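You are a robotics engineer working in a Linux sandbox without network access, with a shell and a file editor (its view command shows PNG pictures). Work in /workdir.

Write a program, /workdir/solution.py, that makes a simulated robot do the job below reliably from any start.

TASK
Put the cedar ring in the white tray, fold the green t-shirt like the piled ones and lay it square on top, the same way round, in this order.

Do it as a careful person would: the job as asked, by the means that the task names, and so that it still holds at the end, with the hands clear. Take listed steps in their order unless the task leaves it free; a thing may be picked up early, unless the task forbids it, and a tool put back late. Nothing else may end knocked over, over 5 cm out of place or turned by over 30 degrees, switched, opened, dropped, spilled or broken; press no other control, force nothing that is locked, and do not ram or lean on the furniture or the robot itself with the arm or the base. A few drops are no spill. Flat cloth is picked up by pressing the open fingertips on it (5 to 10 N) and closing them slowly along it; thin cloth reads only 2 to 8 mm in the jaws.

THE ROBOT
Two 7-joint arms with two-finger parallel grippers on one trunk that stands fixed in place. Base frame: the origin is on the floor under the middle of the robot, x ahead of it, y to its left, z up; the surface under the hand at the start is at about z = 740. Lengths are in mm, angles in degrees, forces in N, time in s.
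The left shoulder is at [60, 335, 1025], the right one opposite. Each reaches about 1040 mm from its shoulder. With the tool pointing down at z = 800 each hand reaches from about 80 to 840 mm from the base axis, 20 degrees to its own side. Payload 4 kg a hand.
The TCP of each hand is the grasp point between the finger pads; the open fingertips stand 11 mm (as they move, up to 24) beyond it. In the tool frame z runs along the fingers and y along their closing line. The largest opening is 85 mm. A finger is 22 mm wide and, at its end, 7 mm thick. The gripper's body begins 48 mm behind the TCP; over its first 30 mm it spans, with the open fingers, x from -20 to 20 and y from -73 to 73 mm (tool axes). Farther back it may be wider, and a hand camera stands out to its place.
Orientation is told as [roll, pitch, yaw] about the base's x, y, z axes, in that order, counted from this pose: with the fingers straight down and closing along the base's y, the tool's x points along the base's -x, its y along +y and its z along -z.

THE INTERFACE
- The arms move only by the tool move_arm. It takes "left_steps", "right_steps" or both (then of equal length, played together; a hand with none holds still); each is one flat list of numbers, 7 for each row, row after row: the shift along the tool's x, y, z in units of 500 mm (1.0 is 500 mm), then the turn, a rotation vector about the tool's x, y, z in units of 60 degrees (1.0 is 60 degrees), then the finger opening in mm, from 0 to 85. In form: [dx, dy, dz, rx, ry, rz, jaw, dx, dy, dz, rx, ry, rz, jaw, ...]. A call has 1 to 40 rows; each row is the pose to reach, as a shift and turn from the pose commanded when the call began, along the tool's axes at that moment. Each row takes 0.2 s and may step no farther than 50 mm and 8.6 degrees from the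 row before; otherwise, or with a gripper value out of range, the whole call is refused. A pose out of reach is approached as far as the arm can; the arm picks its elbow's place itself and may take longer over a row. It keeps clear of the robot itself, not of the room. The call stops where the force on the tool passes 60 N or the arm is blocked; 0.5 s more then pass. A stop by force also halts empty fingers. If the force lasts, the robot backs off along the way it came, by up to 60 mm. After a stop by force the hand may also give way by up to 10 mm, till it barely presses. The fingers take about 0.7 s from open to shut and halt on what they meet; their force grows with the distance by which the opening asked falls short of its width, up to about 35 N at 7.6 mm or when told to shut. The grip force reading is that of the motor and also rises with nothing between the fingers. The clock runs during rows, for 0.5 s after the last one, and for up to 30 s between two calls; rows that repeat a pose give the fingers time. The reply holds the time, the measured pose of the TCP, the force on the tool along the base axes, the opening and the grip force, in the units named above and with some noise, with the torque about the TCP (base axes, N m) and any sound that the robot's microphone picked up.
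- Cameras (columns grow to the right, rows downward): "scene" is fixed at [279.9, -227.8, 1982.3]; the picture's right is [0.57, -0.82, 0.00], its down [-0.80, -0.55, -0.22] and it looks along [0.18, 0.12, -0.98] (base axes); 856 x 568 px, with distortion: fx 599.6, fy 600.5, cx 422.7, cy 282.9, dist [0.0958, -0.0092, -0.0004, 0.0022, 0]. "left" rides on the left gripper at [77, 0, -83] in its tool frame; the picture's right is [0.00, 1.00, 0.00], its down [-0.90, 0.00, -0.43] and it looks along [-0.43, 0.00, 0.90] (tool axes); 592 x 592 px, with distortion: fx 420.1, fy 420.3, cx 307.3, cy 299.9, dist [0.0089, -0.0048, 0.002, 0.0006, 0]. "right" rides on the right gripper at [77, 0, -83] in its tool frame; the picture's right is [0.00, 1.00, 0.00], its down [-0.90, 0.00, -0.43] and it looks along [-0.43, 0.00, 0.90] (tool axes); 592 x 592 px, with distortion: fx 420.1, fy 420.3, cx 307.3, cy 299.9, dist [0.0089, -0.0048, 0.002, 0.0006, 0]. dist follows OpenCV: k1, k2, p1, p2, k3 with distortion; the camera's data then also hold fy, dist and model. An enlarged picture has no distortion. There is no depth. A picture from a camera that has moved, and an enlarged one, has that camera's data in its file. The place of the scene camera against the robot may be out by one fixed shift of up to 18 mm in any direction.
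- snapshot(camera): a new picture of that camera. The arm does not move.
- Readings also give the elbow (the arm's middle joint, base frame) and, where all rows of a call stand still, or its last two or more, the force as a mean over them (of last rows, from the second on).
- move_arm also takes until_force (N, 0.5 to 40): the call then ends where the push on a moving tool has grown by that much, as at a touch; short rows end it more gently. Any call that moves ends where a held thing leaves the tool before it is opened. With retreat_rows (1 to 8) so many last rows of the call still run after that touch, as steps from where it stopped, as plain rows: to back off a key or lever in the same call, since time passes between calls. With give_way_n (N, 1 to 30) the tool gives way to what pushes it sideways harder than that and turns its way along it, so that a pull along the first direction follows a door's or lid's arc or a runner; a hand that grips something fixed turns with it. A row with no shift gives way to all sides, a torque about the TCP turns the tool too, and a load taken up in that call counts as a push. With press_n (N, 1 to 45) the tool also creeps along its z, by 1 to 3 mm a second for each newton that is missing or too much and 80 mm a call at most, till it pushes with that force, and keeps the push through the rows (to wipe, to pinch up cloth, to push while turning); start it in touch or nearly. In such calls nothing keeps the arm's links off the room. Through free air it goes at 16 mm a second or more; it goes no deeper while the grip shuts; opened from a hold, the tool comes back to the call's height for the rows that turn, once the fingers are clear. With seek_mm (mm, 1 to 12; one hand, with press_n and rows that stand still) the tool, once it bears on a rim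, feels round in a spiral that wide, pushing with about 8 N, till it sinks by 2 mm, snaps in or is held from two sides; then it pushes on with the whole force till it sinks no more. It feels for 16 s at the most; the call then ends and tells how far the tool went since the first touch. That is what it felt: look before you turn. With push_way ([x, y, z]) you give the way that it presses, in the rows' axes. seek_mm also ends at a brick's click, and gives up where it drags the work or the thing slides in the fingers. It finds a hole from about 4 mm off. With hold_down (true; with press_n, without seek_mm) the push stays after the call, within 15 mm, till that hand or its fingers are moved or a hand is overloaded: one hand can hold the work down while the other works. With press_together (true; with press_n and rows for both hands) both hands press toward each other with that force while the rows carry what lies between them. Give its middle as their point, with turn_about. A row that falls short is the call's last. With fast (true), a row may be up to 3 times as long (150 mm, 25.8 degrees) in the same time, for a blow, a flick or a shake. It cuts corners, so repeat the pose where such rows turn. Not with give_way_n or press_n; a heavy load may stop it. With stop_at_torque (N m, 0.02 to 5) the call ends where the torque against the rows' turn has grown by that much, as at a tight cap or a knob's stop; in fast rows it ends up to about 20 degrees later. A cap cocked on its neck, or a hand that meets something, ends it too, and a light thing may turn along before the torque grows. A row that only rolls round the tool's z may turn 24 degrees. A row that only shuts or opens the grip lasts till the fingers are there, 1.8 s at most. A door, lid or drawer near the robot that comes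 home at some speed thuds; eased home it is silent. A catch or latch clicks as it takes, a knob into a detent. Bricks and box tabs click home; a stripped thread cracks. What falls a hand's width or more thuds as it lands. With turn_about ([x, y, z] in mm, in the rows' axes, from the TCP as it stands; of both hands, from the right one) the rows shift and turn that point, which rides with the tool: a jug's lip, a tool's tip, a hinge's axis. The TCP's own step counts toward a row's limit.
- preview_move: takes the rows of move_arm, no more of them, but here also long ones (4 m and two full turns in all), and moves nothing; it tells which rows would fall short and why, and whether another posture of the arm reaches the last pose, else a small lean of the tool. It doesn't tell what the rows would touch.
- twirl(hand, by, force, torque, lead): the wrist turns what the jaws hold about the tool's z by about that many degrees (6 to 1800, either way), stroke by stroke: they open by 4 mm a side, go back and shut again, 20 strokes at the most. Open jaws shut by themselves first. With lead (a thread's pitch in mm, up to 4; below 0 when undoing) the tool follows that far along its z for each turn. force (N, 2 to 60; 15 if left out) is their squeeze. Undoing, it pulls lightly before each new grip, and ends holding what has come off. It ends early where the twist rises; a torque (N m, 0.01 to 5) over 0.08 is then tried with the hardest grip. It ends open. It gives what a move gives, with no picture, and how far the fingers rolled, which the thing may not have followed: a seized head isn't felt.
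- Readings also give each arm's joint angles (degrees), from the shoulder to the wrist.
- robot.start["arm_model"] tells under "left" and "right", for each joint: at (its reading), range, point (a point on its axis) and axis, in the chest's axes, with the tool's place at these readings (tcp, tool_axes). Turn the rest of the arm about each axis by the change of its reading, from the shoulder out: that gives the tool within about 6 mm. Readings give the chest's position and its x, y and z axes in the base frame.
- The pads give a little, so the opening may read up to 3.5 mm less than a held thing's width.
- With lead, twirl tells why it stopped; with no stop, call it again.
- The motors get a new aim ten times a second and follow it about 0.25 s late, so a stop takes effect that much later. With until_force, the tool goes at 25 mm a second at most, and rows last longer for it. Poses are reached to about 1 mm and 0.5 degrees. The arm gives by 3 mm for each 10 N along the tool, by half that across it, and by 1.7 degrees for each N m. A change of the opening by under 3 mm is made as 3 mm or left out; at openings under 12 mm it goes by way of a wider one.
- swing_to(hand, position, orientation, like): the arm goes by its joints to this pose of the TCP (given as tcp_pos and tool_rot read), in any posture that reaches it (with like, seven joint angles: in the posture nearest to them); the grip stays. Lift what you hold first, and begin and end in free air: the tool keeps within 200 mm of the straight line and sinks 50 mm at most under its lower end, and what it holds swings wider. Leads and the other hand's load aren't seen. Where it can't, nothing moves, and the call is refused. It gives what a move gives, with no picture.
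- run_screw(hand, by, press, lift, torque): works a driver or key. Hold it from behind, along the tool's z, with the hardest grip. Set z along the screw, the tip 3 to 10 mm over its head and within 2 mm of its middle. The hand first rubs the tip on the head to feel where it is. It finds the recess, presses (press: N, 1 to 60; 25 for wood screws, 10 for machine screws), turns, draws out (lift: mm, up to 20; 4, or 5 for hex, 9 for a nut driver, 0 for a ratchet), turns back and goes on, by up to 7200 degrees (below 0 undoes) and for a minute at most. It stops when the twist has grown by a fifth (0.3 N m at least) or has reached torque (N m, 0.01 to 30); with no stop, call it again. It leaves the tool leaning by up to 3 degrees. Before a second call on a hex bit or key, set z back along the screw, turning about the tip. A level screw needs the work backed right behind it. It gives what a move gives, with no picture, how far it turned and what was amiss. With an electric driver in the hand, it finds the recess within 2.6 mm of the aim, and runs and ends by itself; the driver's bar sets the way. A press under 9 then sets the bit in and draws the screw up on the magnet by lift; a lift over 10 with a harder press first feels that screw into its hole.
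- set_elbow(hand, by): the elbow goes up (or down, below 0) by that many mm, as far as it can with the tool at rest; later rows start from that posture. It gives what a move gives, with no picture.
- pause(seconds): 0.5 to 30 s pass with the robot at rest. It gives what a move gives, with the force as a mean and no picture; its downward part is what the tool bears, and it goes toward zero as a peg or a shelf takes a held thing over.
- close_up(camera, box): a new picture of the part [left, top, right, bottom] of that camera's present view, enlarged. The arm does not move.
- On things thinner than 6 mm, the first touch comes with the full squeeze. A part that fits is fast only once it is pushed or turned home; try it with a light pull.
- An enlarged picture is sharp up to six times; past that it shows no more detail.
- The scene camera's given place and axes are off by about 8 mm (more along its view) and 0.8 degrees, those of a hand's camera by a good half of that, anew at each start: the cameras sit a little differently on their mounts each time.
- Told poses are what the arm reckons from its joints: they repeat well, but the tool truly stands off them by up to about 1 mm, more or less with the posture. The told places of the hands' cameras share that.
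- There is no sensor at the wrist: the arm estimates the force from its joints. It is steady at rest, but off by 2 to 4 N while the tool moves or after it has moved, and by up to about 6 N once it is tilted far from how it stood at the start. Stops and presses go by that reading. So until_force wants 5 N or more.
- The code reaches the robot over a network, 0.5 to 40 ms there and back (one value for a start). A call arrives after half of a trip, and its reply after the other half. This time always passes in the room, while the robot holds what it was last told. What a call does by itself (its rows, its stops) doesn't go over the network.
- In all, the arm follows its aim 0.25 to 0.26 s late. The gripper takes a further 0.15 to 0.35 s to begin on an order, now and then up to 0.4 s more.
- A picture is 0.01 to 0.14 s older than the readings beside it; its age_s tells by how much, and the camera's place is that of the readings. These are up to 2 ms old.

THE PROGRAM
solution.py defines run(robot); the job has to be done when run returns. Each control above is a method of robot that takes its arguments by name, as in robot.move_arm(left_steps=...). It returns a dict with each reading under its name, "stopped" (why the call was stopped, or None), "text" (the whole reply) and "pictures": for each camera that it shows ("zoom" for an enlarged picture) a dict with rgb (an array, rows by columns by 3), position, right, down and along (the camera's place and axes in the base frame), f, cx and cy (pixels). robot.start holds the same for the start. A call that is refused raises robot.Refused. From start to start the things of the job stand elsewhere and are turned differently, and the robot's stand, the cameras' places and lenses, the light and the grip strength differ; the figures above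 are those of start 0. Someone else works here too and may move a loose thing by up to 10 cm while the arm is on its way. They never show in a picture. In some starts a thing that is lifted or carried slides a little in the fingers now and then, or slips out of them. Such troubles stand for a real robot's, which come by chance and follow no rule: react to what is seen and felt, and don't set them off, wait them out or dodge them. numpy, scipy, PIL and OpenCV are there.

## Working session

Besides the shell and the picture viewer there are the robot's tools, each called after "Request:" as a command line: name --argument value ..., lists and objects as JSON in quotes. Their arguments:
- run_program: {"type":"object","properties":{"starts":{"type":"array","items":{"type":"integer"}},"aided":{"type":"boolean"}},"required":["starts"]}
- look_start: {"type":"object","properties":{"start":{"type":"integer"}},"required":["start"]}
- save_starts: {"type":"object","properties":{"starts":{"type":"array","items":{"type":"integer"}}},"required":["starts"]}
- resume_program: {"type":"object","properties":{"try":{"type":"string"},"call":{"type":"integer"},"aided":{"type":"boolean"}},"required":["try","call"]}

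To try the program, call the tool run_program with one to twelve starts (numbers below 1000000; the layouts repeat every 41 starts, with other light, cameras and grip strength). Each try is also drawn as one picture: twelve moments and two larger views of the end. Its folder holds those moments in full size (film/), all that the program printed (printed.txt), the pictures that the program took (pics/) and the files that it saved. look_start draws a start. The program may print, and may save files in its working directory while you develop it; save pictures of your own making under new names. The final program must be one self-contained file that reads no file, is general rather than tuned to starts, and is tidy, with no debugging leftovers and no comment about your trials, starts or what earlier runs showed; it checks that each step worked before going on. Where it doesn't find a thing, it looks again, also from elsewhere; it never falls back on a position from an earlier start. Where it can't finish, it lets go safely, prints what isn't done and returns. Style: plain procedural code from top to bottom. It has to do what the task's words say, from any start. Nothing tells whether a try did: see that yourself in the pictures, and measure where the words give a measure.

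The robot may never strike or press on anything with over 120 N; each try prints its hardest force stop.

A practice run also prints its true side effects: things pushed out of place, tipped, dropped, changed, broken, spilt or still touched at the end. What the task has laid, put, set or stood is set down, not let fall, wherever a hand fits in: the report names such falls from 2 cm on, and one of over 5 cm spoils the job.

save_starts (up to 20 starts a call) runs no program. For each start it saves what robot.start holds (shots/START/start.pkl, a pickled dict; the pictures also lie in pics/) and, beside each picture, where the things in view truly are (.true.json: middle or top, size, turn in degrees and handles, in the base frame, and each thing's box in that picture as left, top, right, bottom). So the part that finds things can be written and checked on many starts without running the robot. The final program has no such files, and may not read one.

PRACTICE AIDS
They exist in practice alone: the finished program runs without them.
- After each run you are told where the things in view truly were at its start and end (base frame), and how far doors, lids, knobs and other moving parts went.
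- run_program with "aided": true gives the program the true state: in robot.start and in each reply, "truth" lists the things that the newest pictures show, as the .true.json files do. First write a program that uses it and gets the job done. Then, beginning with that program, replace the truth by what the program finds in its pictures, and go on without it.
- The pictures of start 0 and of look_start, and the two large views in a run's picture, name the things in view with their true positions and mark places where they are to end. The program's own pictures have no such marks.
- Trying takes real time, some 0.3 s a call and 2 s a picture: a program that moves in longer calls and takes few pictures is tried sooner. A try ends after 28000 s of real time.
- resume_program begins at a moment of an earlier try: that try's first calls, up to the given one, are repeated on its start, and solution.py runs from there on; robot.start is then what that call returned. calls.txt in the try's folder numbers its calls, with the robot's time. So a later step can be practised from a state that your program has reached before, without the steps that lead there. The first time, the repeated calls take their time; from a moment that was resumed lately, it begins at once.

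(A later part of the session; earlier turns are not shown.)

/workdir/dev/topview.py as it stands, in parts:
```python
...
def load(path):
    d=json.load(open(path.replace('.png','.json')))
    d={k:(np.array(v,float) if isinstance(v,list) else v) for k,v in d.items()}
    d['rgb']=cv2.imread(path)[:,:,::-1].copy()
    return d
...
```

View /workdir/dev/t.png

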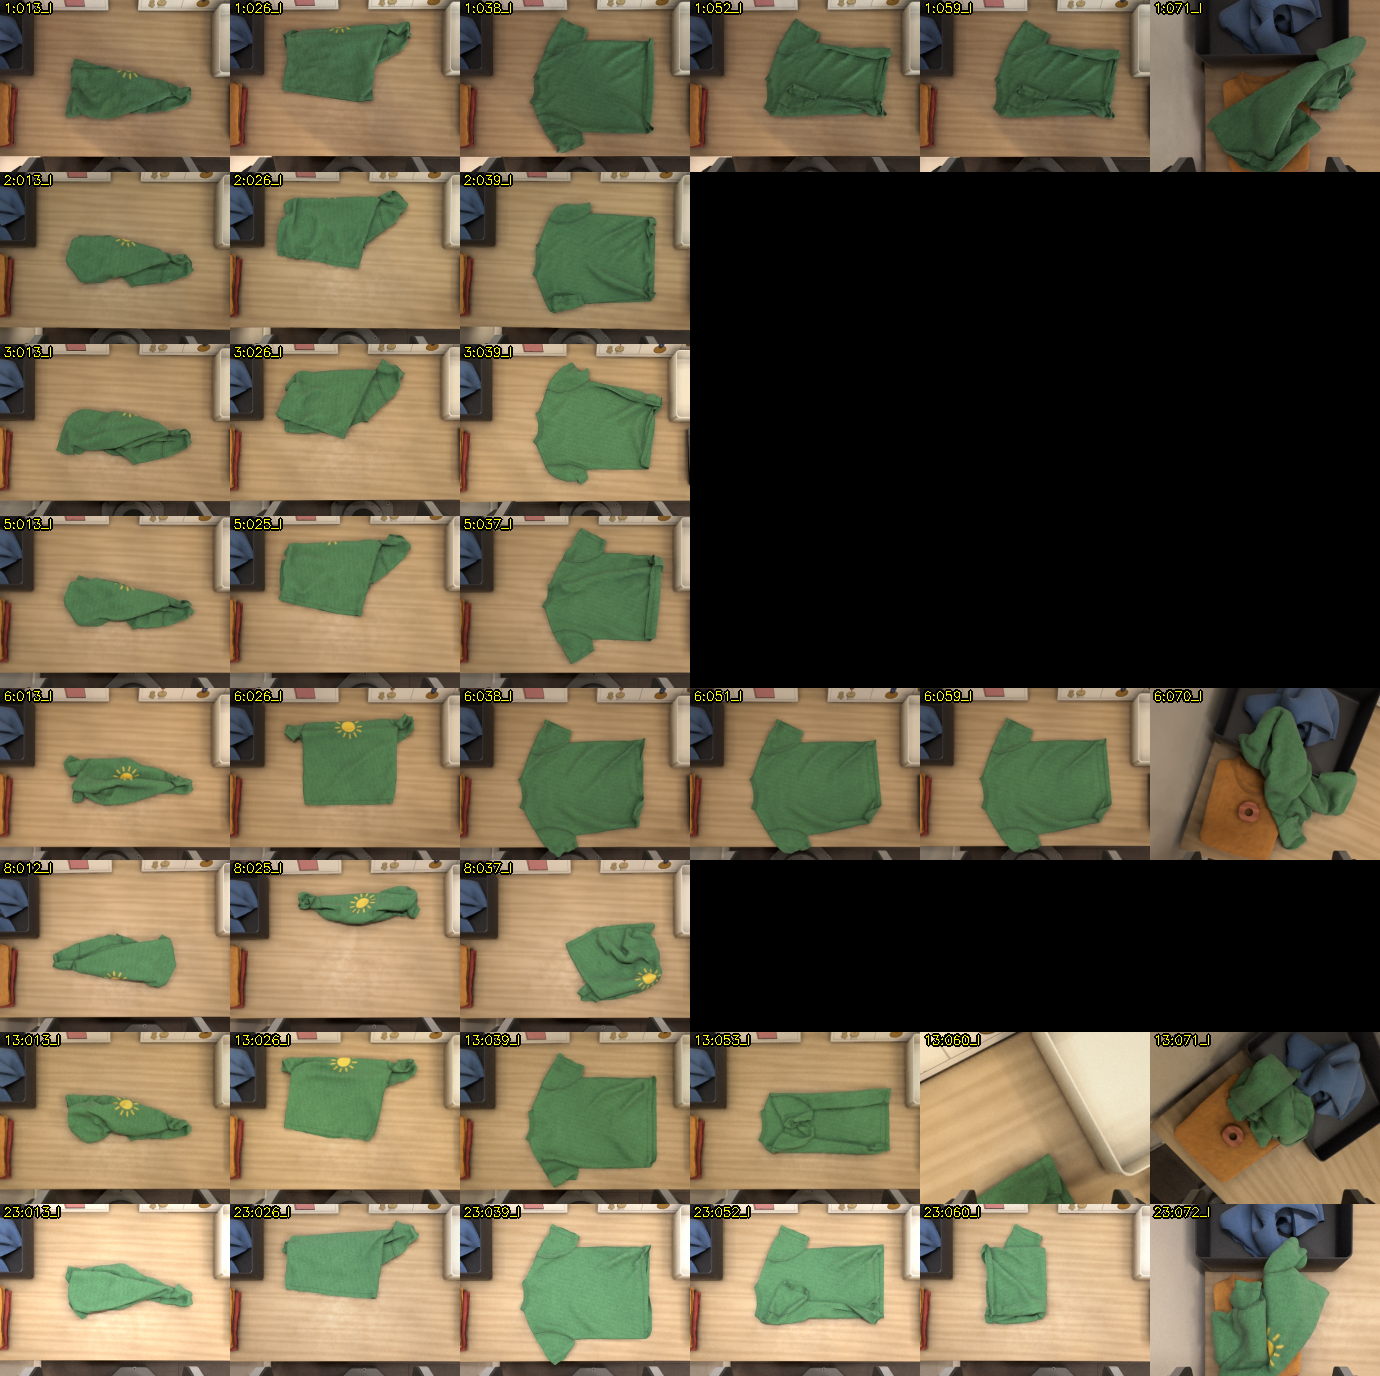

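```bash
cd /workdir; for s in 13 23 6; do echo == $s; grep -E "touch|shut|!!|stopped" runs/008_start$s/log.txt | sed -E 's/ ey [-0-9.]+//g' | cut -c1-230; done; cat runs/008_start13/printed.txt | head -20; python - <<'E'
import pickle
s=pickle.load(open('shots/0/start.pkl','rb'))
print(s.keys()); print(s['arm_model']['left']['range'])
E
```

```text
== 13
[ 20.3   25] touch |l [399.9, 329.9, 1079.8, 179.9, 0.1, 0.2] F [1.6, 0.9, 0.1] jaw 85.3 0.1 |r [614.2, -83.8, 765.8, 206.2, 0.3, 0.4] F [0.4, 2.2, 6.9] jaw 40.1 0.6
[ 26.3   73] shut |l [399.9, 330.0, 1079.9, 179.9, 0.1, 0.2] F [1.3, 1.0, 0.1] jaw 85.3 0.1 |r [612.9, -80.5, 767.5, 206.9, 0.1, 0.2] F [1.5, 2.6, 8.6] jaw 4.4 9.2
[ 43.8  152] touch |l [617.8, 151.8, 768.3, 163.2, 0.0, -0.5] F [-2.8, 1.8, 11.1] jaw 41.1 1.8 |r [546.6, -213.3, 765.9, 173.5, 0.5, 0.5] F [0.8, 2.7, 6.5] jaw 40.8 1.6
[ 46.3  185] shut |l [618.2, 148.9, 769.3, 163.0, 0.6, -0.6] F [-2.0, -2.1, 16.6] jaw 4.8 32.2 |r [549.2, -212.9, 767.9, 173.3, 0.2, 0.4] F [2.9, 3.2, 12.5] jaw 5.1 20.2
[ 51.6  233] stopped: stopped in row 4 (left hand): the force on the tool changed by as much as was asked; the commanded pose now lies on the row's line, as far along as the tool got
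[ 68.8  290] touch |l [551.0, 210.2, 765.7, 261.7, 0.2, 0.2] F [0.3, 1.6, 6.9] jaw 30.3 0.7 |r [512.5, -49.3, 766.2, 261.5, 0.2, -0.0] F [1.0, 0.6, 6.5] jaw 30.3 0.8
[ 74.8  331] shut |l [553.0, 210.0, 766.2, 261.6, 0.5, 0.0] F [3.0, 1.0, 9.5] jaw 3.1 12.0 |r [514.6, -48.5, 767.0, 261.3, 0.4, 0.1] F [3.1, 0.3, 10.1] jaw 4.1 9.0
[ 97.0  411] touch |l [360.0, 84.8, 766.1, 89.7, 0.3, -0.0] F [0.1, 0.0, 8.5] jaw 30.3 1.0 |r [426.1, -222.5, 765.1, 269.8, 0.2, 0.1] F [4.0, 1.1, 8.2] jaw 29.9 0.8
[103.0  444] shut |l [361.9, 82.8, 766.4, 89.6, 0.2, -0.2] F [1.3, 0.4, 14.1] jaw 4.4 7.3 |r [428.4, -222.6, 765.8, 269.5, 0.3, -0.0] F [5.6, 0.3, 8.9] jaw 3.7 32.3
[113.2  483] touch |l [787.5, 74.7, 767.7, 113.5, 8.0, -18.6] F [0.5, 2.6, 5.1] jaw 30.3 0.6 |r [712.5, -238.6, 765.2, 269.9, -0.3, -0.1] F [0.9, 2.4, 2.7] jaw 30.9 0.4
[119.3  510] shut |l [787.0, 74.9, 768.2, 112.9, 8.0, -18.8] F [-0.6, 1.7, 6.5] jaw 2.0 31.9 |r [711.7, -237.9, 766.1, 269.4, 0.3, 0.3] F [1.1, 2.3, 7.2] jaw 5.4 3.7
[134.9  546] !! left hand out of reach, approached as far as the arm can row 11 (row 11: the arm would meet the other arm; short by 12.0 mm and 1.0 degrees) [[48.8, 55.0, 5.5, 47.8, 4.3, 50.3, -21.3], [-36.2, 57.9, -84.6, 100.3, 5
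[134.9  546] touch |l [630.4, -220.1, 923.0, 152.5, 24.3, -14.1] F [-2.6, 14.4, 4.0] jaw 34.0 1.2 |r [484.8, -268.4, 895.3, 176.9, -1.3, 1.7] F [5.7, -11.4, -3.7] jaw 34.0 0.1
[139.3  549] !! left hand out of reach, approached as far as the arm can row 2 (row 2: the arm would meet the other arm; short by 21.0 mm and 0.0 degrees) [[30.0, 72.7, -64.8, 44.7, 79.0, 64.5, -46.9], [-34.1, 61.8, -80.9, 105.5, 
[139.3  549] !! right hand out of reach, approached as far as the arm can row 2 (row 2: the arm would meet the other arm; short by 12.0 mm and 0.0 degrees) [[30.0, 72.7, -64.8, 44.7, 79.0, 64.5, -46.9], [-34.1, 61.8, -80.9, 105.5,
[139.3  549] shut |l [641.0, -232.4, 863.6, 152.3, 24.0, -14.4] F [3.2, 9.4, 0.3] jaw 13.9 0.0 |r [485.5, -259.5, 843.8, 180.0, 0.8, 1.2] F [2.3, -6.7, -0.9] jaw 13.9 0.1
[140.5  552] !! left hand out of reach, approached as far as the arm can row 1 (row 1: the arm would meet the other arm; short by 19.0 mm and 1.0 degrees) [[30.4, 73.5, -64.7, 43.3, 78.6, 64.5, -45.6], [-33.6, 61.9, -80.2, 106.1, 
[140.5  552] !! right hand out of reach, approached as far as the arm can row 1 (row 1: the arm would meet the other arm; short by 12.0 mm and 1.0 degrees) [[30.4, 73.5, -64.7, 43.3, 78.6, 64.5, -45.6], [-33.6, 61.9, -80.2, 106.1,
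[143.8  554] !! left hand out of reach, approached as far as the arm can row 3 (row 3: the arm would meet the other arm; short by 4.0 mm and 0.0 degrees) [[30.9, 72.8, -65.1, 41.5, 77.5, 66.2, -43.7], [-33.9, 70.1, -92.2, 105.4, 7
[145.2  555] !! left hand out of reach, approached as far as the arm can row 1 (row 1: the arm would meet the other arm; short by 37.0 mm and 2.0 degrees) [[31.5, 72.4, -65.0, 40.8, 76.9, 67.5, -43.8], [-34.1, 68.1, -93.1, 105.0, 
[145.2  555] !! right hand out of reach, approached as far as the arm can row 1 (row 1: the arm would meet the other arm; short by 4.0 mm and 0.0 degrees) [[31.5, 72.4, -65.0, 40.8, 76.9, 67.5, -43.8], [-34.1, 68.1, -93.1, 105.0, 
[145.9  557] !! right hand out of reach, approached as far as the arm can row 1 (row 1: the arm would meet the other arm; short by 44.0 mm and 0.0 degrees) [[31.5, 72.4, -65.0, 40.8, 76.9, 67.5, -43.8], [-34.1, 68.1, -93.1, 105.0,
[148.9  562] touch |l [575.7, -133.0, 764.4, 180.4, 1.4, 0.7] F [-0.6, 1.3, 8.2] jaw 43.9 0.7 |r [480.3, -258.6, 870.3, 181.1, 0.6, -1.0] F [1.8, 0.9, -0.3] jaw 85.3 0.0
[151.4  574] shut |l [577.8, -131.2, 766.2, 179.7, 0.1, 0.3] F [-0.3, 2.4, 11.5] jaw 3.1 32.1 |r [480.2, -258.6, 870.3, 181.1, 0.5, -1.0] F [1.9, 0.9, -0.2] jaw 85.3 0.1
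[161.1  618] stopped: stopped in row 6 (left hand): the arm was blocked (upper arm on something outside); the commanded pose is now the measured one
[165.1  629] stopped: stopped in row 6 (left hand): the arm was blocked; the commanded pose is now the measured one
== 23
[ 20.7   22] touch |l [399.6, 330.1, 1079.9, 180.0, 0.0, -0.1] F [0.0, -0.7, 0.5] jaw 85.1 0.0 |r [661.1, 17.5, 765.4, 206.6, -0.1, 0.2] F [-1.6, -0.6, 5.8] jaw 39.9 0.6
[ 26.6   70] shut |l [399.6, 330.1, 1079.9, 180.0, 0.0, -0.1] F [0.0, -0.6, 0.6] jaw 85.1 0.1 |r [662.4, 18.7, 766.7, 206.8, 0.4, 0.3] F [-1.6, 1.0, 7.9] jaw 4.6 14.5
[ 44.1  141] touch |l [680.5, 243.0, 769.4, 159.0, -0.3, -0.5] F [-3.2, -1.3, 12.3] jaw 40.7 1.8 |r [590.9, -117.3, 766.1, 170.7, 0.7, 0.5] F [-2.7, 0.4, 6.4] jaw 40.3 1.3
[ 50.1  209] shut |l [682.8, 239.5, 770.9, 158.6, 0.8, -0.4] F [-3.1, -6.6, 18.5] jaw 6.1 6.6 |r [590.8, -116.8, 768.0, 171.2, 0.2, 0.2] F [0.1, 3.5, 11.0] jaw 4.6 41.8
[ 55.5  248] stopped: stopped in row 3 (right hand): the force on the tool changed by as much as was asked; the commanded pose now lies on the row's line, as far along as the tool got
[ 72.1  310] touch |l [632.7, 293.9, 765.7, 263.5, 0.0, 0.0] F [-0.3, -0.4, 4.8] jaw 30.8 0.3 |r [601.2, 24.8, 765.5, 263.4, 0.2, 0.1] F [-1.3, -0.5, 6.2] jaw 30.4 0.1
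[ 74.4  323] shut |l [634.6, 293.6, 766.3, 263.6, 0.9, -0.0] F [1.5, -1.1, 8.8] jaw 2.3 41.2 |r [602.8, 25.0, 766.3, 263.2, 0.3, 0.2] F [1.0, 0.1, 6.8] jaw 1.9 42.0
[ 96.9  415] touch |l [392.8, 185.2, 765.2, 90.2, 0.4, -0.1] F [0.0, 0.4, 8.1] jaw 30.8 1.4 |r [489.1, -119.6, 765.8, 270.0, -0.1, 0.1] F [-0.8, 0.9, 8.1] jaw 30.0 0.3
[102.8  446] shut |l [390.1, 185.3, 766.0, 90.1, 0.3, -0.3] F [-1.0, -1.1, 15.6] jaw 3.4 10.5 |r [488.1, -118.2, 766.5, 270.2, 0.2, -0.2] F [-3.3, 1.5, 13.1] jaw 3.4 41.5
[113.0  499] touch |l [836.6, 199.6, 767.2, 130.2, 14.4, -17.0] F [-0.3, -1.1, 2.8] jaw 30.4 0.3 |r [772.8, -125.1, 767.1, 257.9, 3.3, 15.5] F [-0.9, 0.8, 3.1] jaw 30.4 0.2
[114.7  506] shut |l [835.8, 197.8, 767.5, 129.7, 14.0, -17.0] F [-1.6, -2.5, 5.3] jaw 0.0 32.5 |r [772.3, -124.5, 767.3, 258.0, 3.4, 15.7] F [-1.8, 1.6, 4.5] jaw 0.0 31.5
[128.1  533] touch |l [760.4, -131.8, 767.6, 157.7, 26.1, -10.5] F [-2.1, 0.1, 5.0] jaw 33.8 0.6 |r [554.6, -134.2, 766.5, 180.7, -0.0, 0.5] F [-1.4, 0.3, 7.8] jaw 34.6 0.9
[134.3  564] shut |l [761.1, -131.0, 768.5, 157.9, 26.2, -10.6] F [0.9, -0.7, 6.8] jaw 3.4 10.1 |r [557.8, -135.8, 767.5, 180.3, 0.2, 0.0] F [-0.3, 2.9, 13.9] jaw 6.1 4.9
[149.4  605] touch |l [689.8, 94.6, 765.5, 180.2, 0.5, 0.2] F [-1.2, -0.1, 6.1] jaw 44.8 1.8 |r [399.9, -399.7, 1079.6, 179.9, -0.1, 0.0] F [-0.5, 1.1, -0.9] jaw 85.1 0.0
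[151.9  617] shut |l [689.5, 94.0, 767.8, 180.3, 0.5, -0.2] F [0.0, 0.6, 11.7] jaw 6.1 30.9 |r [399.8, -399.8, 1079.6, 179.9, -0.1, 0.0] F [-0.5, 1.1, -0.9] jaw 85.1 0.1
== 6
[ 19.1   26] touch |l [399.8, 330.1, 1079.9, 180.0, 0.1, -0.0] F [0.1, -0.5, -1.1] jaw 85.2 0.0 |r [563.8, -131.7, 766.1, 206.6, 0.4, 0.4] F [-0.9, 0.0, 8.6] jaw 40.5 1.1
[ 21.1   41] shut |l [399.7, 330.3, 1079.9, 180.0, 0.1, -0.0] F [0.2, -0.4, -1.2] jaw 85.2 0.0 |r [563.2, -130.5, 767.4, 206.6, 0.4, 0.3] F [1.0, 2.4, 12.8] jaw 5.6 8.8
[ 38.8  115] touch |l [574.7, 96.6, 767.5, 156.8, 0.1, -0.5] F [-1.1, -1.4, 12.0] jaw 40.8 2.4 |r [490.1, -272.2, 766.6, 175.0, 0.6, 0.2] F [-2.5, 1.8, 12.7] jaw 41.1 2.5
[ 40.3  131] shut |l [575.4, 93.1, 769.4, 156.5, 0.3, -0.3] F [-1.0, -3.2, 18.3] jaw 7.7 11.2 |r [492.2, -270.1, 768.5, 174.6, 0.4, 0.4] F [-0.7, 4.6, 18.6] jaw 8.0 8.7
[ 45.6  175] stopped: stopped in row 3 (left hand): the force on the tool changed by as much as was asked; the commanded pose now lies on the row's line, as far along as the tool got
[ 60.3  233] touch |l [441.5, 88.9, 766.0, 226.7, 0.4, -0.4] F [-2.1, -0.4, 8.0] jaw 30.4 0.5 |r [449.6, -181.1, 765.5, 137.2, 0.3, 0.3] F [-1.1, -0.5, 9.6] jaw 30.8 1.3
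[ 62.3  247] shut |l [442.8, 88.4, 766.7, 226.9, 0.3, -0.3] F [1.2, -2.6, 10.5] jaw 2.7 6.1 |r [451.6, -180.0, 766.3, 136.3, 0.8, -0.1] F [2.2, 1.8, 11.7] jaw 4.4 12.1
[ 77.5  324] !! right hand out of reach, approached as far as the arm can row 20 (row 20: joint 4 at its end (1 is at the shoulder); short by 20.0 mm and 1.0 degrees) [[42.9, 72.8, -8.1, 31.9, 9.5, 52.1, -3.1], [-32.2, 66.3, -85.8
[ 88.8  348] touch |l [258.7, 26.6, 761.6, 93.8, -0.2, 0.1] F [1.2, -1.0, -1.1] jaw 30.4 0.0 |r [364.4, -231.4, 766.5, 273.6, 0.2, -0.3] F [2.0, -0.6, 11.4] jaw 30.8 1.5
[ 90.3  356] shut |l [259.5, 26.8, 764.4, 93.8, -0.1, 0.1] F [0.5, -1.7, -0.5] jaw 0.0 26.9 |r [364.1, -231.6, 767.7, 273.6, 0.6, 0.2] F [3.5, 0.2, 18.8] jaw 4.4 12.7
[ 93.6  376] !! right hand out of reach, approached as far as the arm can row 10 (row 10: joint 6, 7 at its end (1 is at the shoulder); short by 7.0 mm and 0.0 degrees) [[32.9, 34.0, -9.6, 99.3, 7.4, 47.2, 40.3], [-23.1, 102.0, -1
[ 98.4  388] !! right hand out of reach, approached as far as the arm can row 1 (row 1: joint 6, 7 at its end (1 is at the shoulder); short by 31.0 mm and 0.0 degrees) [[29.3, 29.0, -10.6, 83.4, 5.6, 68.1, 45.5], [-22.8, 84.2, -12
[ 98.4  388] touch |l [457.1, 40.2, 967.6, 93.8, 0.1, 0.0] F [-0.3, 0.8, -0.9] jaw 29.9 0.1 |r [397.3, -231.9, 913.6, 273.2, -0.9, 0.0] F [-0.2, 0.6, 1.6] jaw 29.6 0.1
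[ 99.7  389] !! right hand out of reach, approached as far as the arm can row 1 (row 1: joint 6, 7 at its end (1 is at the shoulder); short by 34.0 mm and 0.0 degrees) [[28.6, 33.2, -8.5, 80.7, 5.2, 66.3, 48.8], [-22.8, 84.4, -123
[ 99.7  389] shut |l [488.5, 42.7, 942.8, 93.3, 0.1, 0.0] F [0.6, -1.4, -0.3] jaw 0.0 29.5 |r [399.0, -232.0, 912.3, 273.2, -0.9, 0.0] F [0.0, 0.6, 1.6] jaw 0.0 29.8
[100.4  390] !! right hand out of reach, approached as far as the arm can row 1 (row 1: joint 6, 7 at its end (1 is at the shoulder); short by 21.0 mm and 0.0 degrees) [[27.7, 35.5, -8.4, 78.8, 5.4, 66.0, 50.0], [-22.8, 84.4, -122
[103.1  392] !! right hand out of reach, approached as far as the arm can row 4 (row 4: joint 6, 7 at its end (1 is at the shoulder); short by 8.0 mm and 0.0 degrees) [[27.6, 34.1, -8.6, 75.7, 5.2, 70.5, 50.3], [-22.7, 81.5, -124.
[110.2  399] !! left hand out of reach, approached as far as the arm can row 11 (row 11: the arm would meet the other arm; short by 42.0 mm and 2.0 degrees) [[53.0, 52.5, 0.3, 48.0, 16.6, 59.3, -41.2], [-37.1, 36.0, -73.5, 117.9, 
[110.2  399] touch |l [573.7, -224.2, 943.9, 162.3, 24.3, -7.7] F [-1.0, -0.5, -0.2] jaw 34.3 0.0 |r [388.2, -253.9, 897.9, 183.2, 0.1, -0.1] F [0.7, 0.1, 2.5] jaw 34.0 0.1
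[114.1  403] !! left hand out of reach, approached as far as the arm can row 2 (row 2: the arm would meet the other arm; short by 14.0 mm and 0.0 degrees) [[36.4, 66.4, -54.2, 46.9, 70.5, 68.8, -59.4], [-28.0, 36.7, -59.4, 121.9, 
[114.1  403] shut |l [588.0, -235.6, 886.4, 161.1, 24.3, -8.4] F [-1.7, -1.3, -0.6] jaw 0.0 27.2 |r [388.3, -252.1, 844.8, 183.6, 0.0, -0.2] F [0.0, 0.3, 1.2] jaw 0.0 27.8
[130.4  422] touch |l [500.6, -267.7, 766.5, 174.1, 12.4, -1.1] F [-2.5, -0.8, 7.3] jaw 44.4 1.0 |r [400.3, -400.2, 1080.2, 180.0, -0.1, -0.6] F [0.2, 0.4, 1.5] jaw 85.2 0.2
[131.8  428] shut |l [499.0, -267.5, 768.8, 174.3, 12.1, -1.2] F [0.0, 1.4, 8.1] jaw 3.6 18.9 |r [400.3, -400.2, 1080.2, 180.0, -0.1, -0.6] F [0.4, 0.0, 1.2] jaw 85.2 0.2
[140.7  471] stopped: stopped in row 4 (left hand): the arm was blocked (upper arm on something outside); the commanded pose is now the measured one
[145.7  486] stopped: stopped in row 10 (left hand): the arm was blocked (upper arm on something outside); the commanded pose is now the measured one
dict_keys(['stopped', 'text', 't', 'left_tcp_pos', 'left_tool_rot', 'left_force', 'left_wrist_torque', 'left_opening', 'left_grasp_force', 'left_joint angles', 'left_elbow', 'right_tcp_pos', 'right_tool_rot', 'right_force', 'right_wrist_torque', 'right_opening', 'right_grasp_force', 'right_joint angles', 'right_elbow', 'chest position', 'chest axes', 'pictures', 'arm_model'])
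[[-175.0, 175.0], [-126.0, 126.0], [-175.0, 175.0], [2.0, 145.0], [-175.0, 175.0], [-117.0, 117.0], [-175.0, 175.0]]
```

```bash
cd /workdir; python - <<'E'
import cv2,numpy as np
fs=['runs/008_start23/pics/039_left.png','runs/008_start23/pics/052_left.png','runs/008_start23/pics/060_left.png','runs/008_start13/pics/053_left.png']
ims=[cv2.resize(cv2.imread(f)[20:400,110:490],None,fx=1.7,fy=1.7,interpolation=cv2.INTER_CUBIC) for f in fs]
cv2.imwrite('dev/t.png',np.vstack([np.hstack(ims[:2]),np.hstack(ims[2:])]))
E
grep -E "tee|fit|half|fold" runs/008_start23/log.txt runs/008_start13/log.txt | cut -c1-250
```

```text
runs/008_start23/log.txt:[  0.0    0]   tee [[539, 99, 741], [611, 108, 741], [667, 6, 741], [563, 181, 741]] neck [702.0, 82.0, 745.0] open 0.2 top 851.0
runs/008_start23/log.txt:[ 38.2  129]   tee [[548, 229, 742], [570, 149, 742], [587, -131, 743], [685, 256, 741]] neck [621.0, 74.0, 742.0] open 0.3 top 786.0
runs/008_start23/log.txt:[ 64.8  298]   tee [[631, 309, 742], [596, 10, 751], [807, -118, 745], [752, 314, 741]] neck [682.0, 73.0, 742.0] open 0.5 top 771.0
runs/008_start23/log.txt:[ 92.4  407]   tee [[761, -135, 751], [469, -130, 749], [386, 183, 743], [831, 188, 741]] neck [606.0, 283.0, 743.0] open 0.9 top 759.0
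runs/008_start23/log.txt:[ 92.4  407] fit 5.6 [620.3, -135.1] 90.2
runs/008_start23/log.txt:[ 92.4  407] fold 1 [array([ 16.66210325, 132.32385932]), array([322.02876212, 229.13548439])]
runs/008_start23/log.txt:[106.5  480] folded |l [637.7, 188.1, 771.1, 90.1, -0.8, 0.2] F [-0.9, -0.4, 2.0] jaw 2.3 6.7 ey 261.9 |r [542.8, -120.0, 771.1, 270.2, -0.3, 0.2] F [-1.5, 0.9, 2.3] jaw 3.0 41.7 ey -311.0
runs/008_start23/log.txt:[109.7  492] fold -1 [array([  15.54817843, -153.67408632]), array([ 326.28775271, -222.88343578])]
runs/008_start23/log.txt:[118.6  515] folded |l [604.5, 191.7, 774.5, 130.1, -0.1, 0.2] F [-0.2, -1.1, 1.3] jaw 0.0 33.3 ey 238.1 |r [675.7, -120.3, 775.0, 258.1, 0.2, -0.0] F [0.1, 0.7, -0.3] jaw 0.0 31.9 ey -287.9
runs/008_start23/log.txt:[123.6  527]   tee [[768, -148, 747], [515, -122, 750], [643, 177, 750], [832, 189, 741]] neck [590.0, 273.0, 744.0] open 0.7 top 776.0
runs/008_start23/log.txt:[123.6  527] half [array([-2.55912468, 64.36852938]), array([  -1.46650751, -149.63717419])] {'right': (array([ 555.97038322, -137.94103854]), np.float64(180.21133554877383), array([0., 0.])), 'left': (array([ 769.9706009, -1
runs/008_start23/log.txt:[144.4  599]   tee [[760, 271, 760], [514, 270, 747], [649, 165, 747], [835, 179, 741]] neck [594.0, 263.0, 742.0] open 0.4 top 792.0
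runs/008_start23/log.txt:[158.1  648]   tee [[648, 585, 860], [574, 530, 786], [696, 497, 763], [653, 642, 928]] neck [634.0, 533.0, 876.0] open 0.1 top 1081.0
runs/008_start23/log.txt:[169.1  694]   tee [[615, 597, 786], [577, 516, 782], [688, 481, 774], [558, 662, 759]] neck [603.0, 523.0, 801.0] open 0.3 top 853.0
runs/008_start13/log.txt:[  0.0    0]   tee [[489, 0, 741], [561, 9, 741], [617, -94, 741], [513, 81, 741]] neck [652.0, -18.0, 745.0] open 0.2 top 851.0
runs/008_start13/log.txt:[ 38.0  138]   tee [[550, 89, 741], [573, 49, 746], [545, -227, 750], [620, 165, 741]] neck [528.0, 3.0, 745.0] open 0.3 top 810.0
runs/008_start13/log.txt:[ 62.3  280]   tee [[546, 226, 742], [503, -63, 747], [744, -210, 757], [741, 222, 741]] neck [653.0, 5.0, 742.0] open 0.6 top 770.0
runs/008_start13/log.txt:[ 92.6  403]   tee [[714, -243, 756], [420, -233, 751], [354, 87, 760], [787, 78, 748]] neck [552.0, 173.0, 743.0] open 0.9 top 777.0
runs/008_start13/log.txt:[ 92.6  403] fit 6.9 [563.5, -256.3] 89.7
runs/008_start13/log.txt:[ 92.6  403] fold 1 [array([ 32.44074817, 137.62872154]), array([339.0206598 , 205.60043574])]
runs/008_start13/log.txt:[106.8  464] folded |l [551.0, 84.0, 772.6, 89.6, -0.2, 0.1] F [-0.1, 0.9, 3.6] jaw 4.1 6.2 ey 203.9 |r [480.1, -224.1, 773.2, 269.5, -0.4, -0.1] F [2.7, -0.6, 1.7] jaw 3.7 31.5 ey -373.0
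runs/008_start13/log.txt:[110.0  476] fold -1 [array([  18.28005236, -148.46311002]), array([ 325.76119947, -224.48865178])]
runs/008_start13/log.txt:[123.1  528] folded |l [559.1, 71.1, 774.5, 113.0, -0.3, 0.2] F [0.9, 1.9, 1.8] jaw 2.0 31.7 ey 180.1 |r [634.2, -239.8, 772.4, 270.0, -0.4, -0.2] F [2.7, 0.9, -0.2] jaw 2.4 31.8 ey -385.1
runs/008_start13/log.txt:[128.8  542]   tee [[620, -251, 755], [476, -241, 771], [557, 64, 749], [546, 82, 762]] neck [550.0, 168.0, 743.0] open 0.6 top 777.0
runs/008_start13/log.txt:[128.8  542] half [array([ 1.78220117, 73.48361353]), array([  -0.96330231, -100.5369248 ])] {'right': (array([ 490.04841878, -254.09757919]), np.float64(179.6510992660714), array([ 0., -0.])), 'left': (array([ 664.04901208, 
runs/008_start13/log.txt:[145.2  556]   tee [[620, -251, 755], [476, -241, 771], [557, 64, 749], [546, 82, 762]] neck [550.0, 168.0, 743.0] open 0.6 top 777.0
runs/008_start13/log.txt:[158.6  607]   tee [[636, 458, 963], [625, 395, 900], [545, 449, 797], [531, 505, 841]] neck [585.0, 399.0, 783.0] open 0.1 top 1076.0
runs/008_start13/log.txt:[165.1  631]   tee [[676, 471, 799], [653, 416, 796], [539, 450, 783], [518, 506, 783]] neck [585.0, 399.0, 783.0] open 0.2 top 901.0
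```

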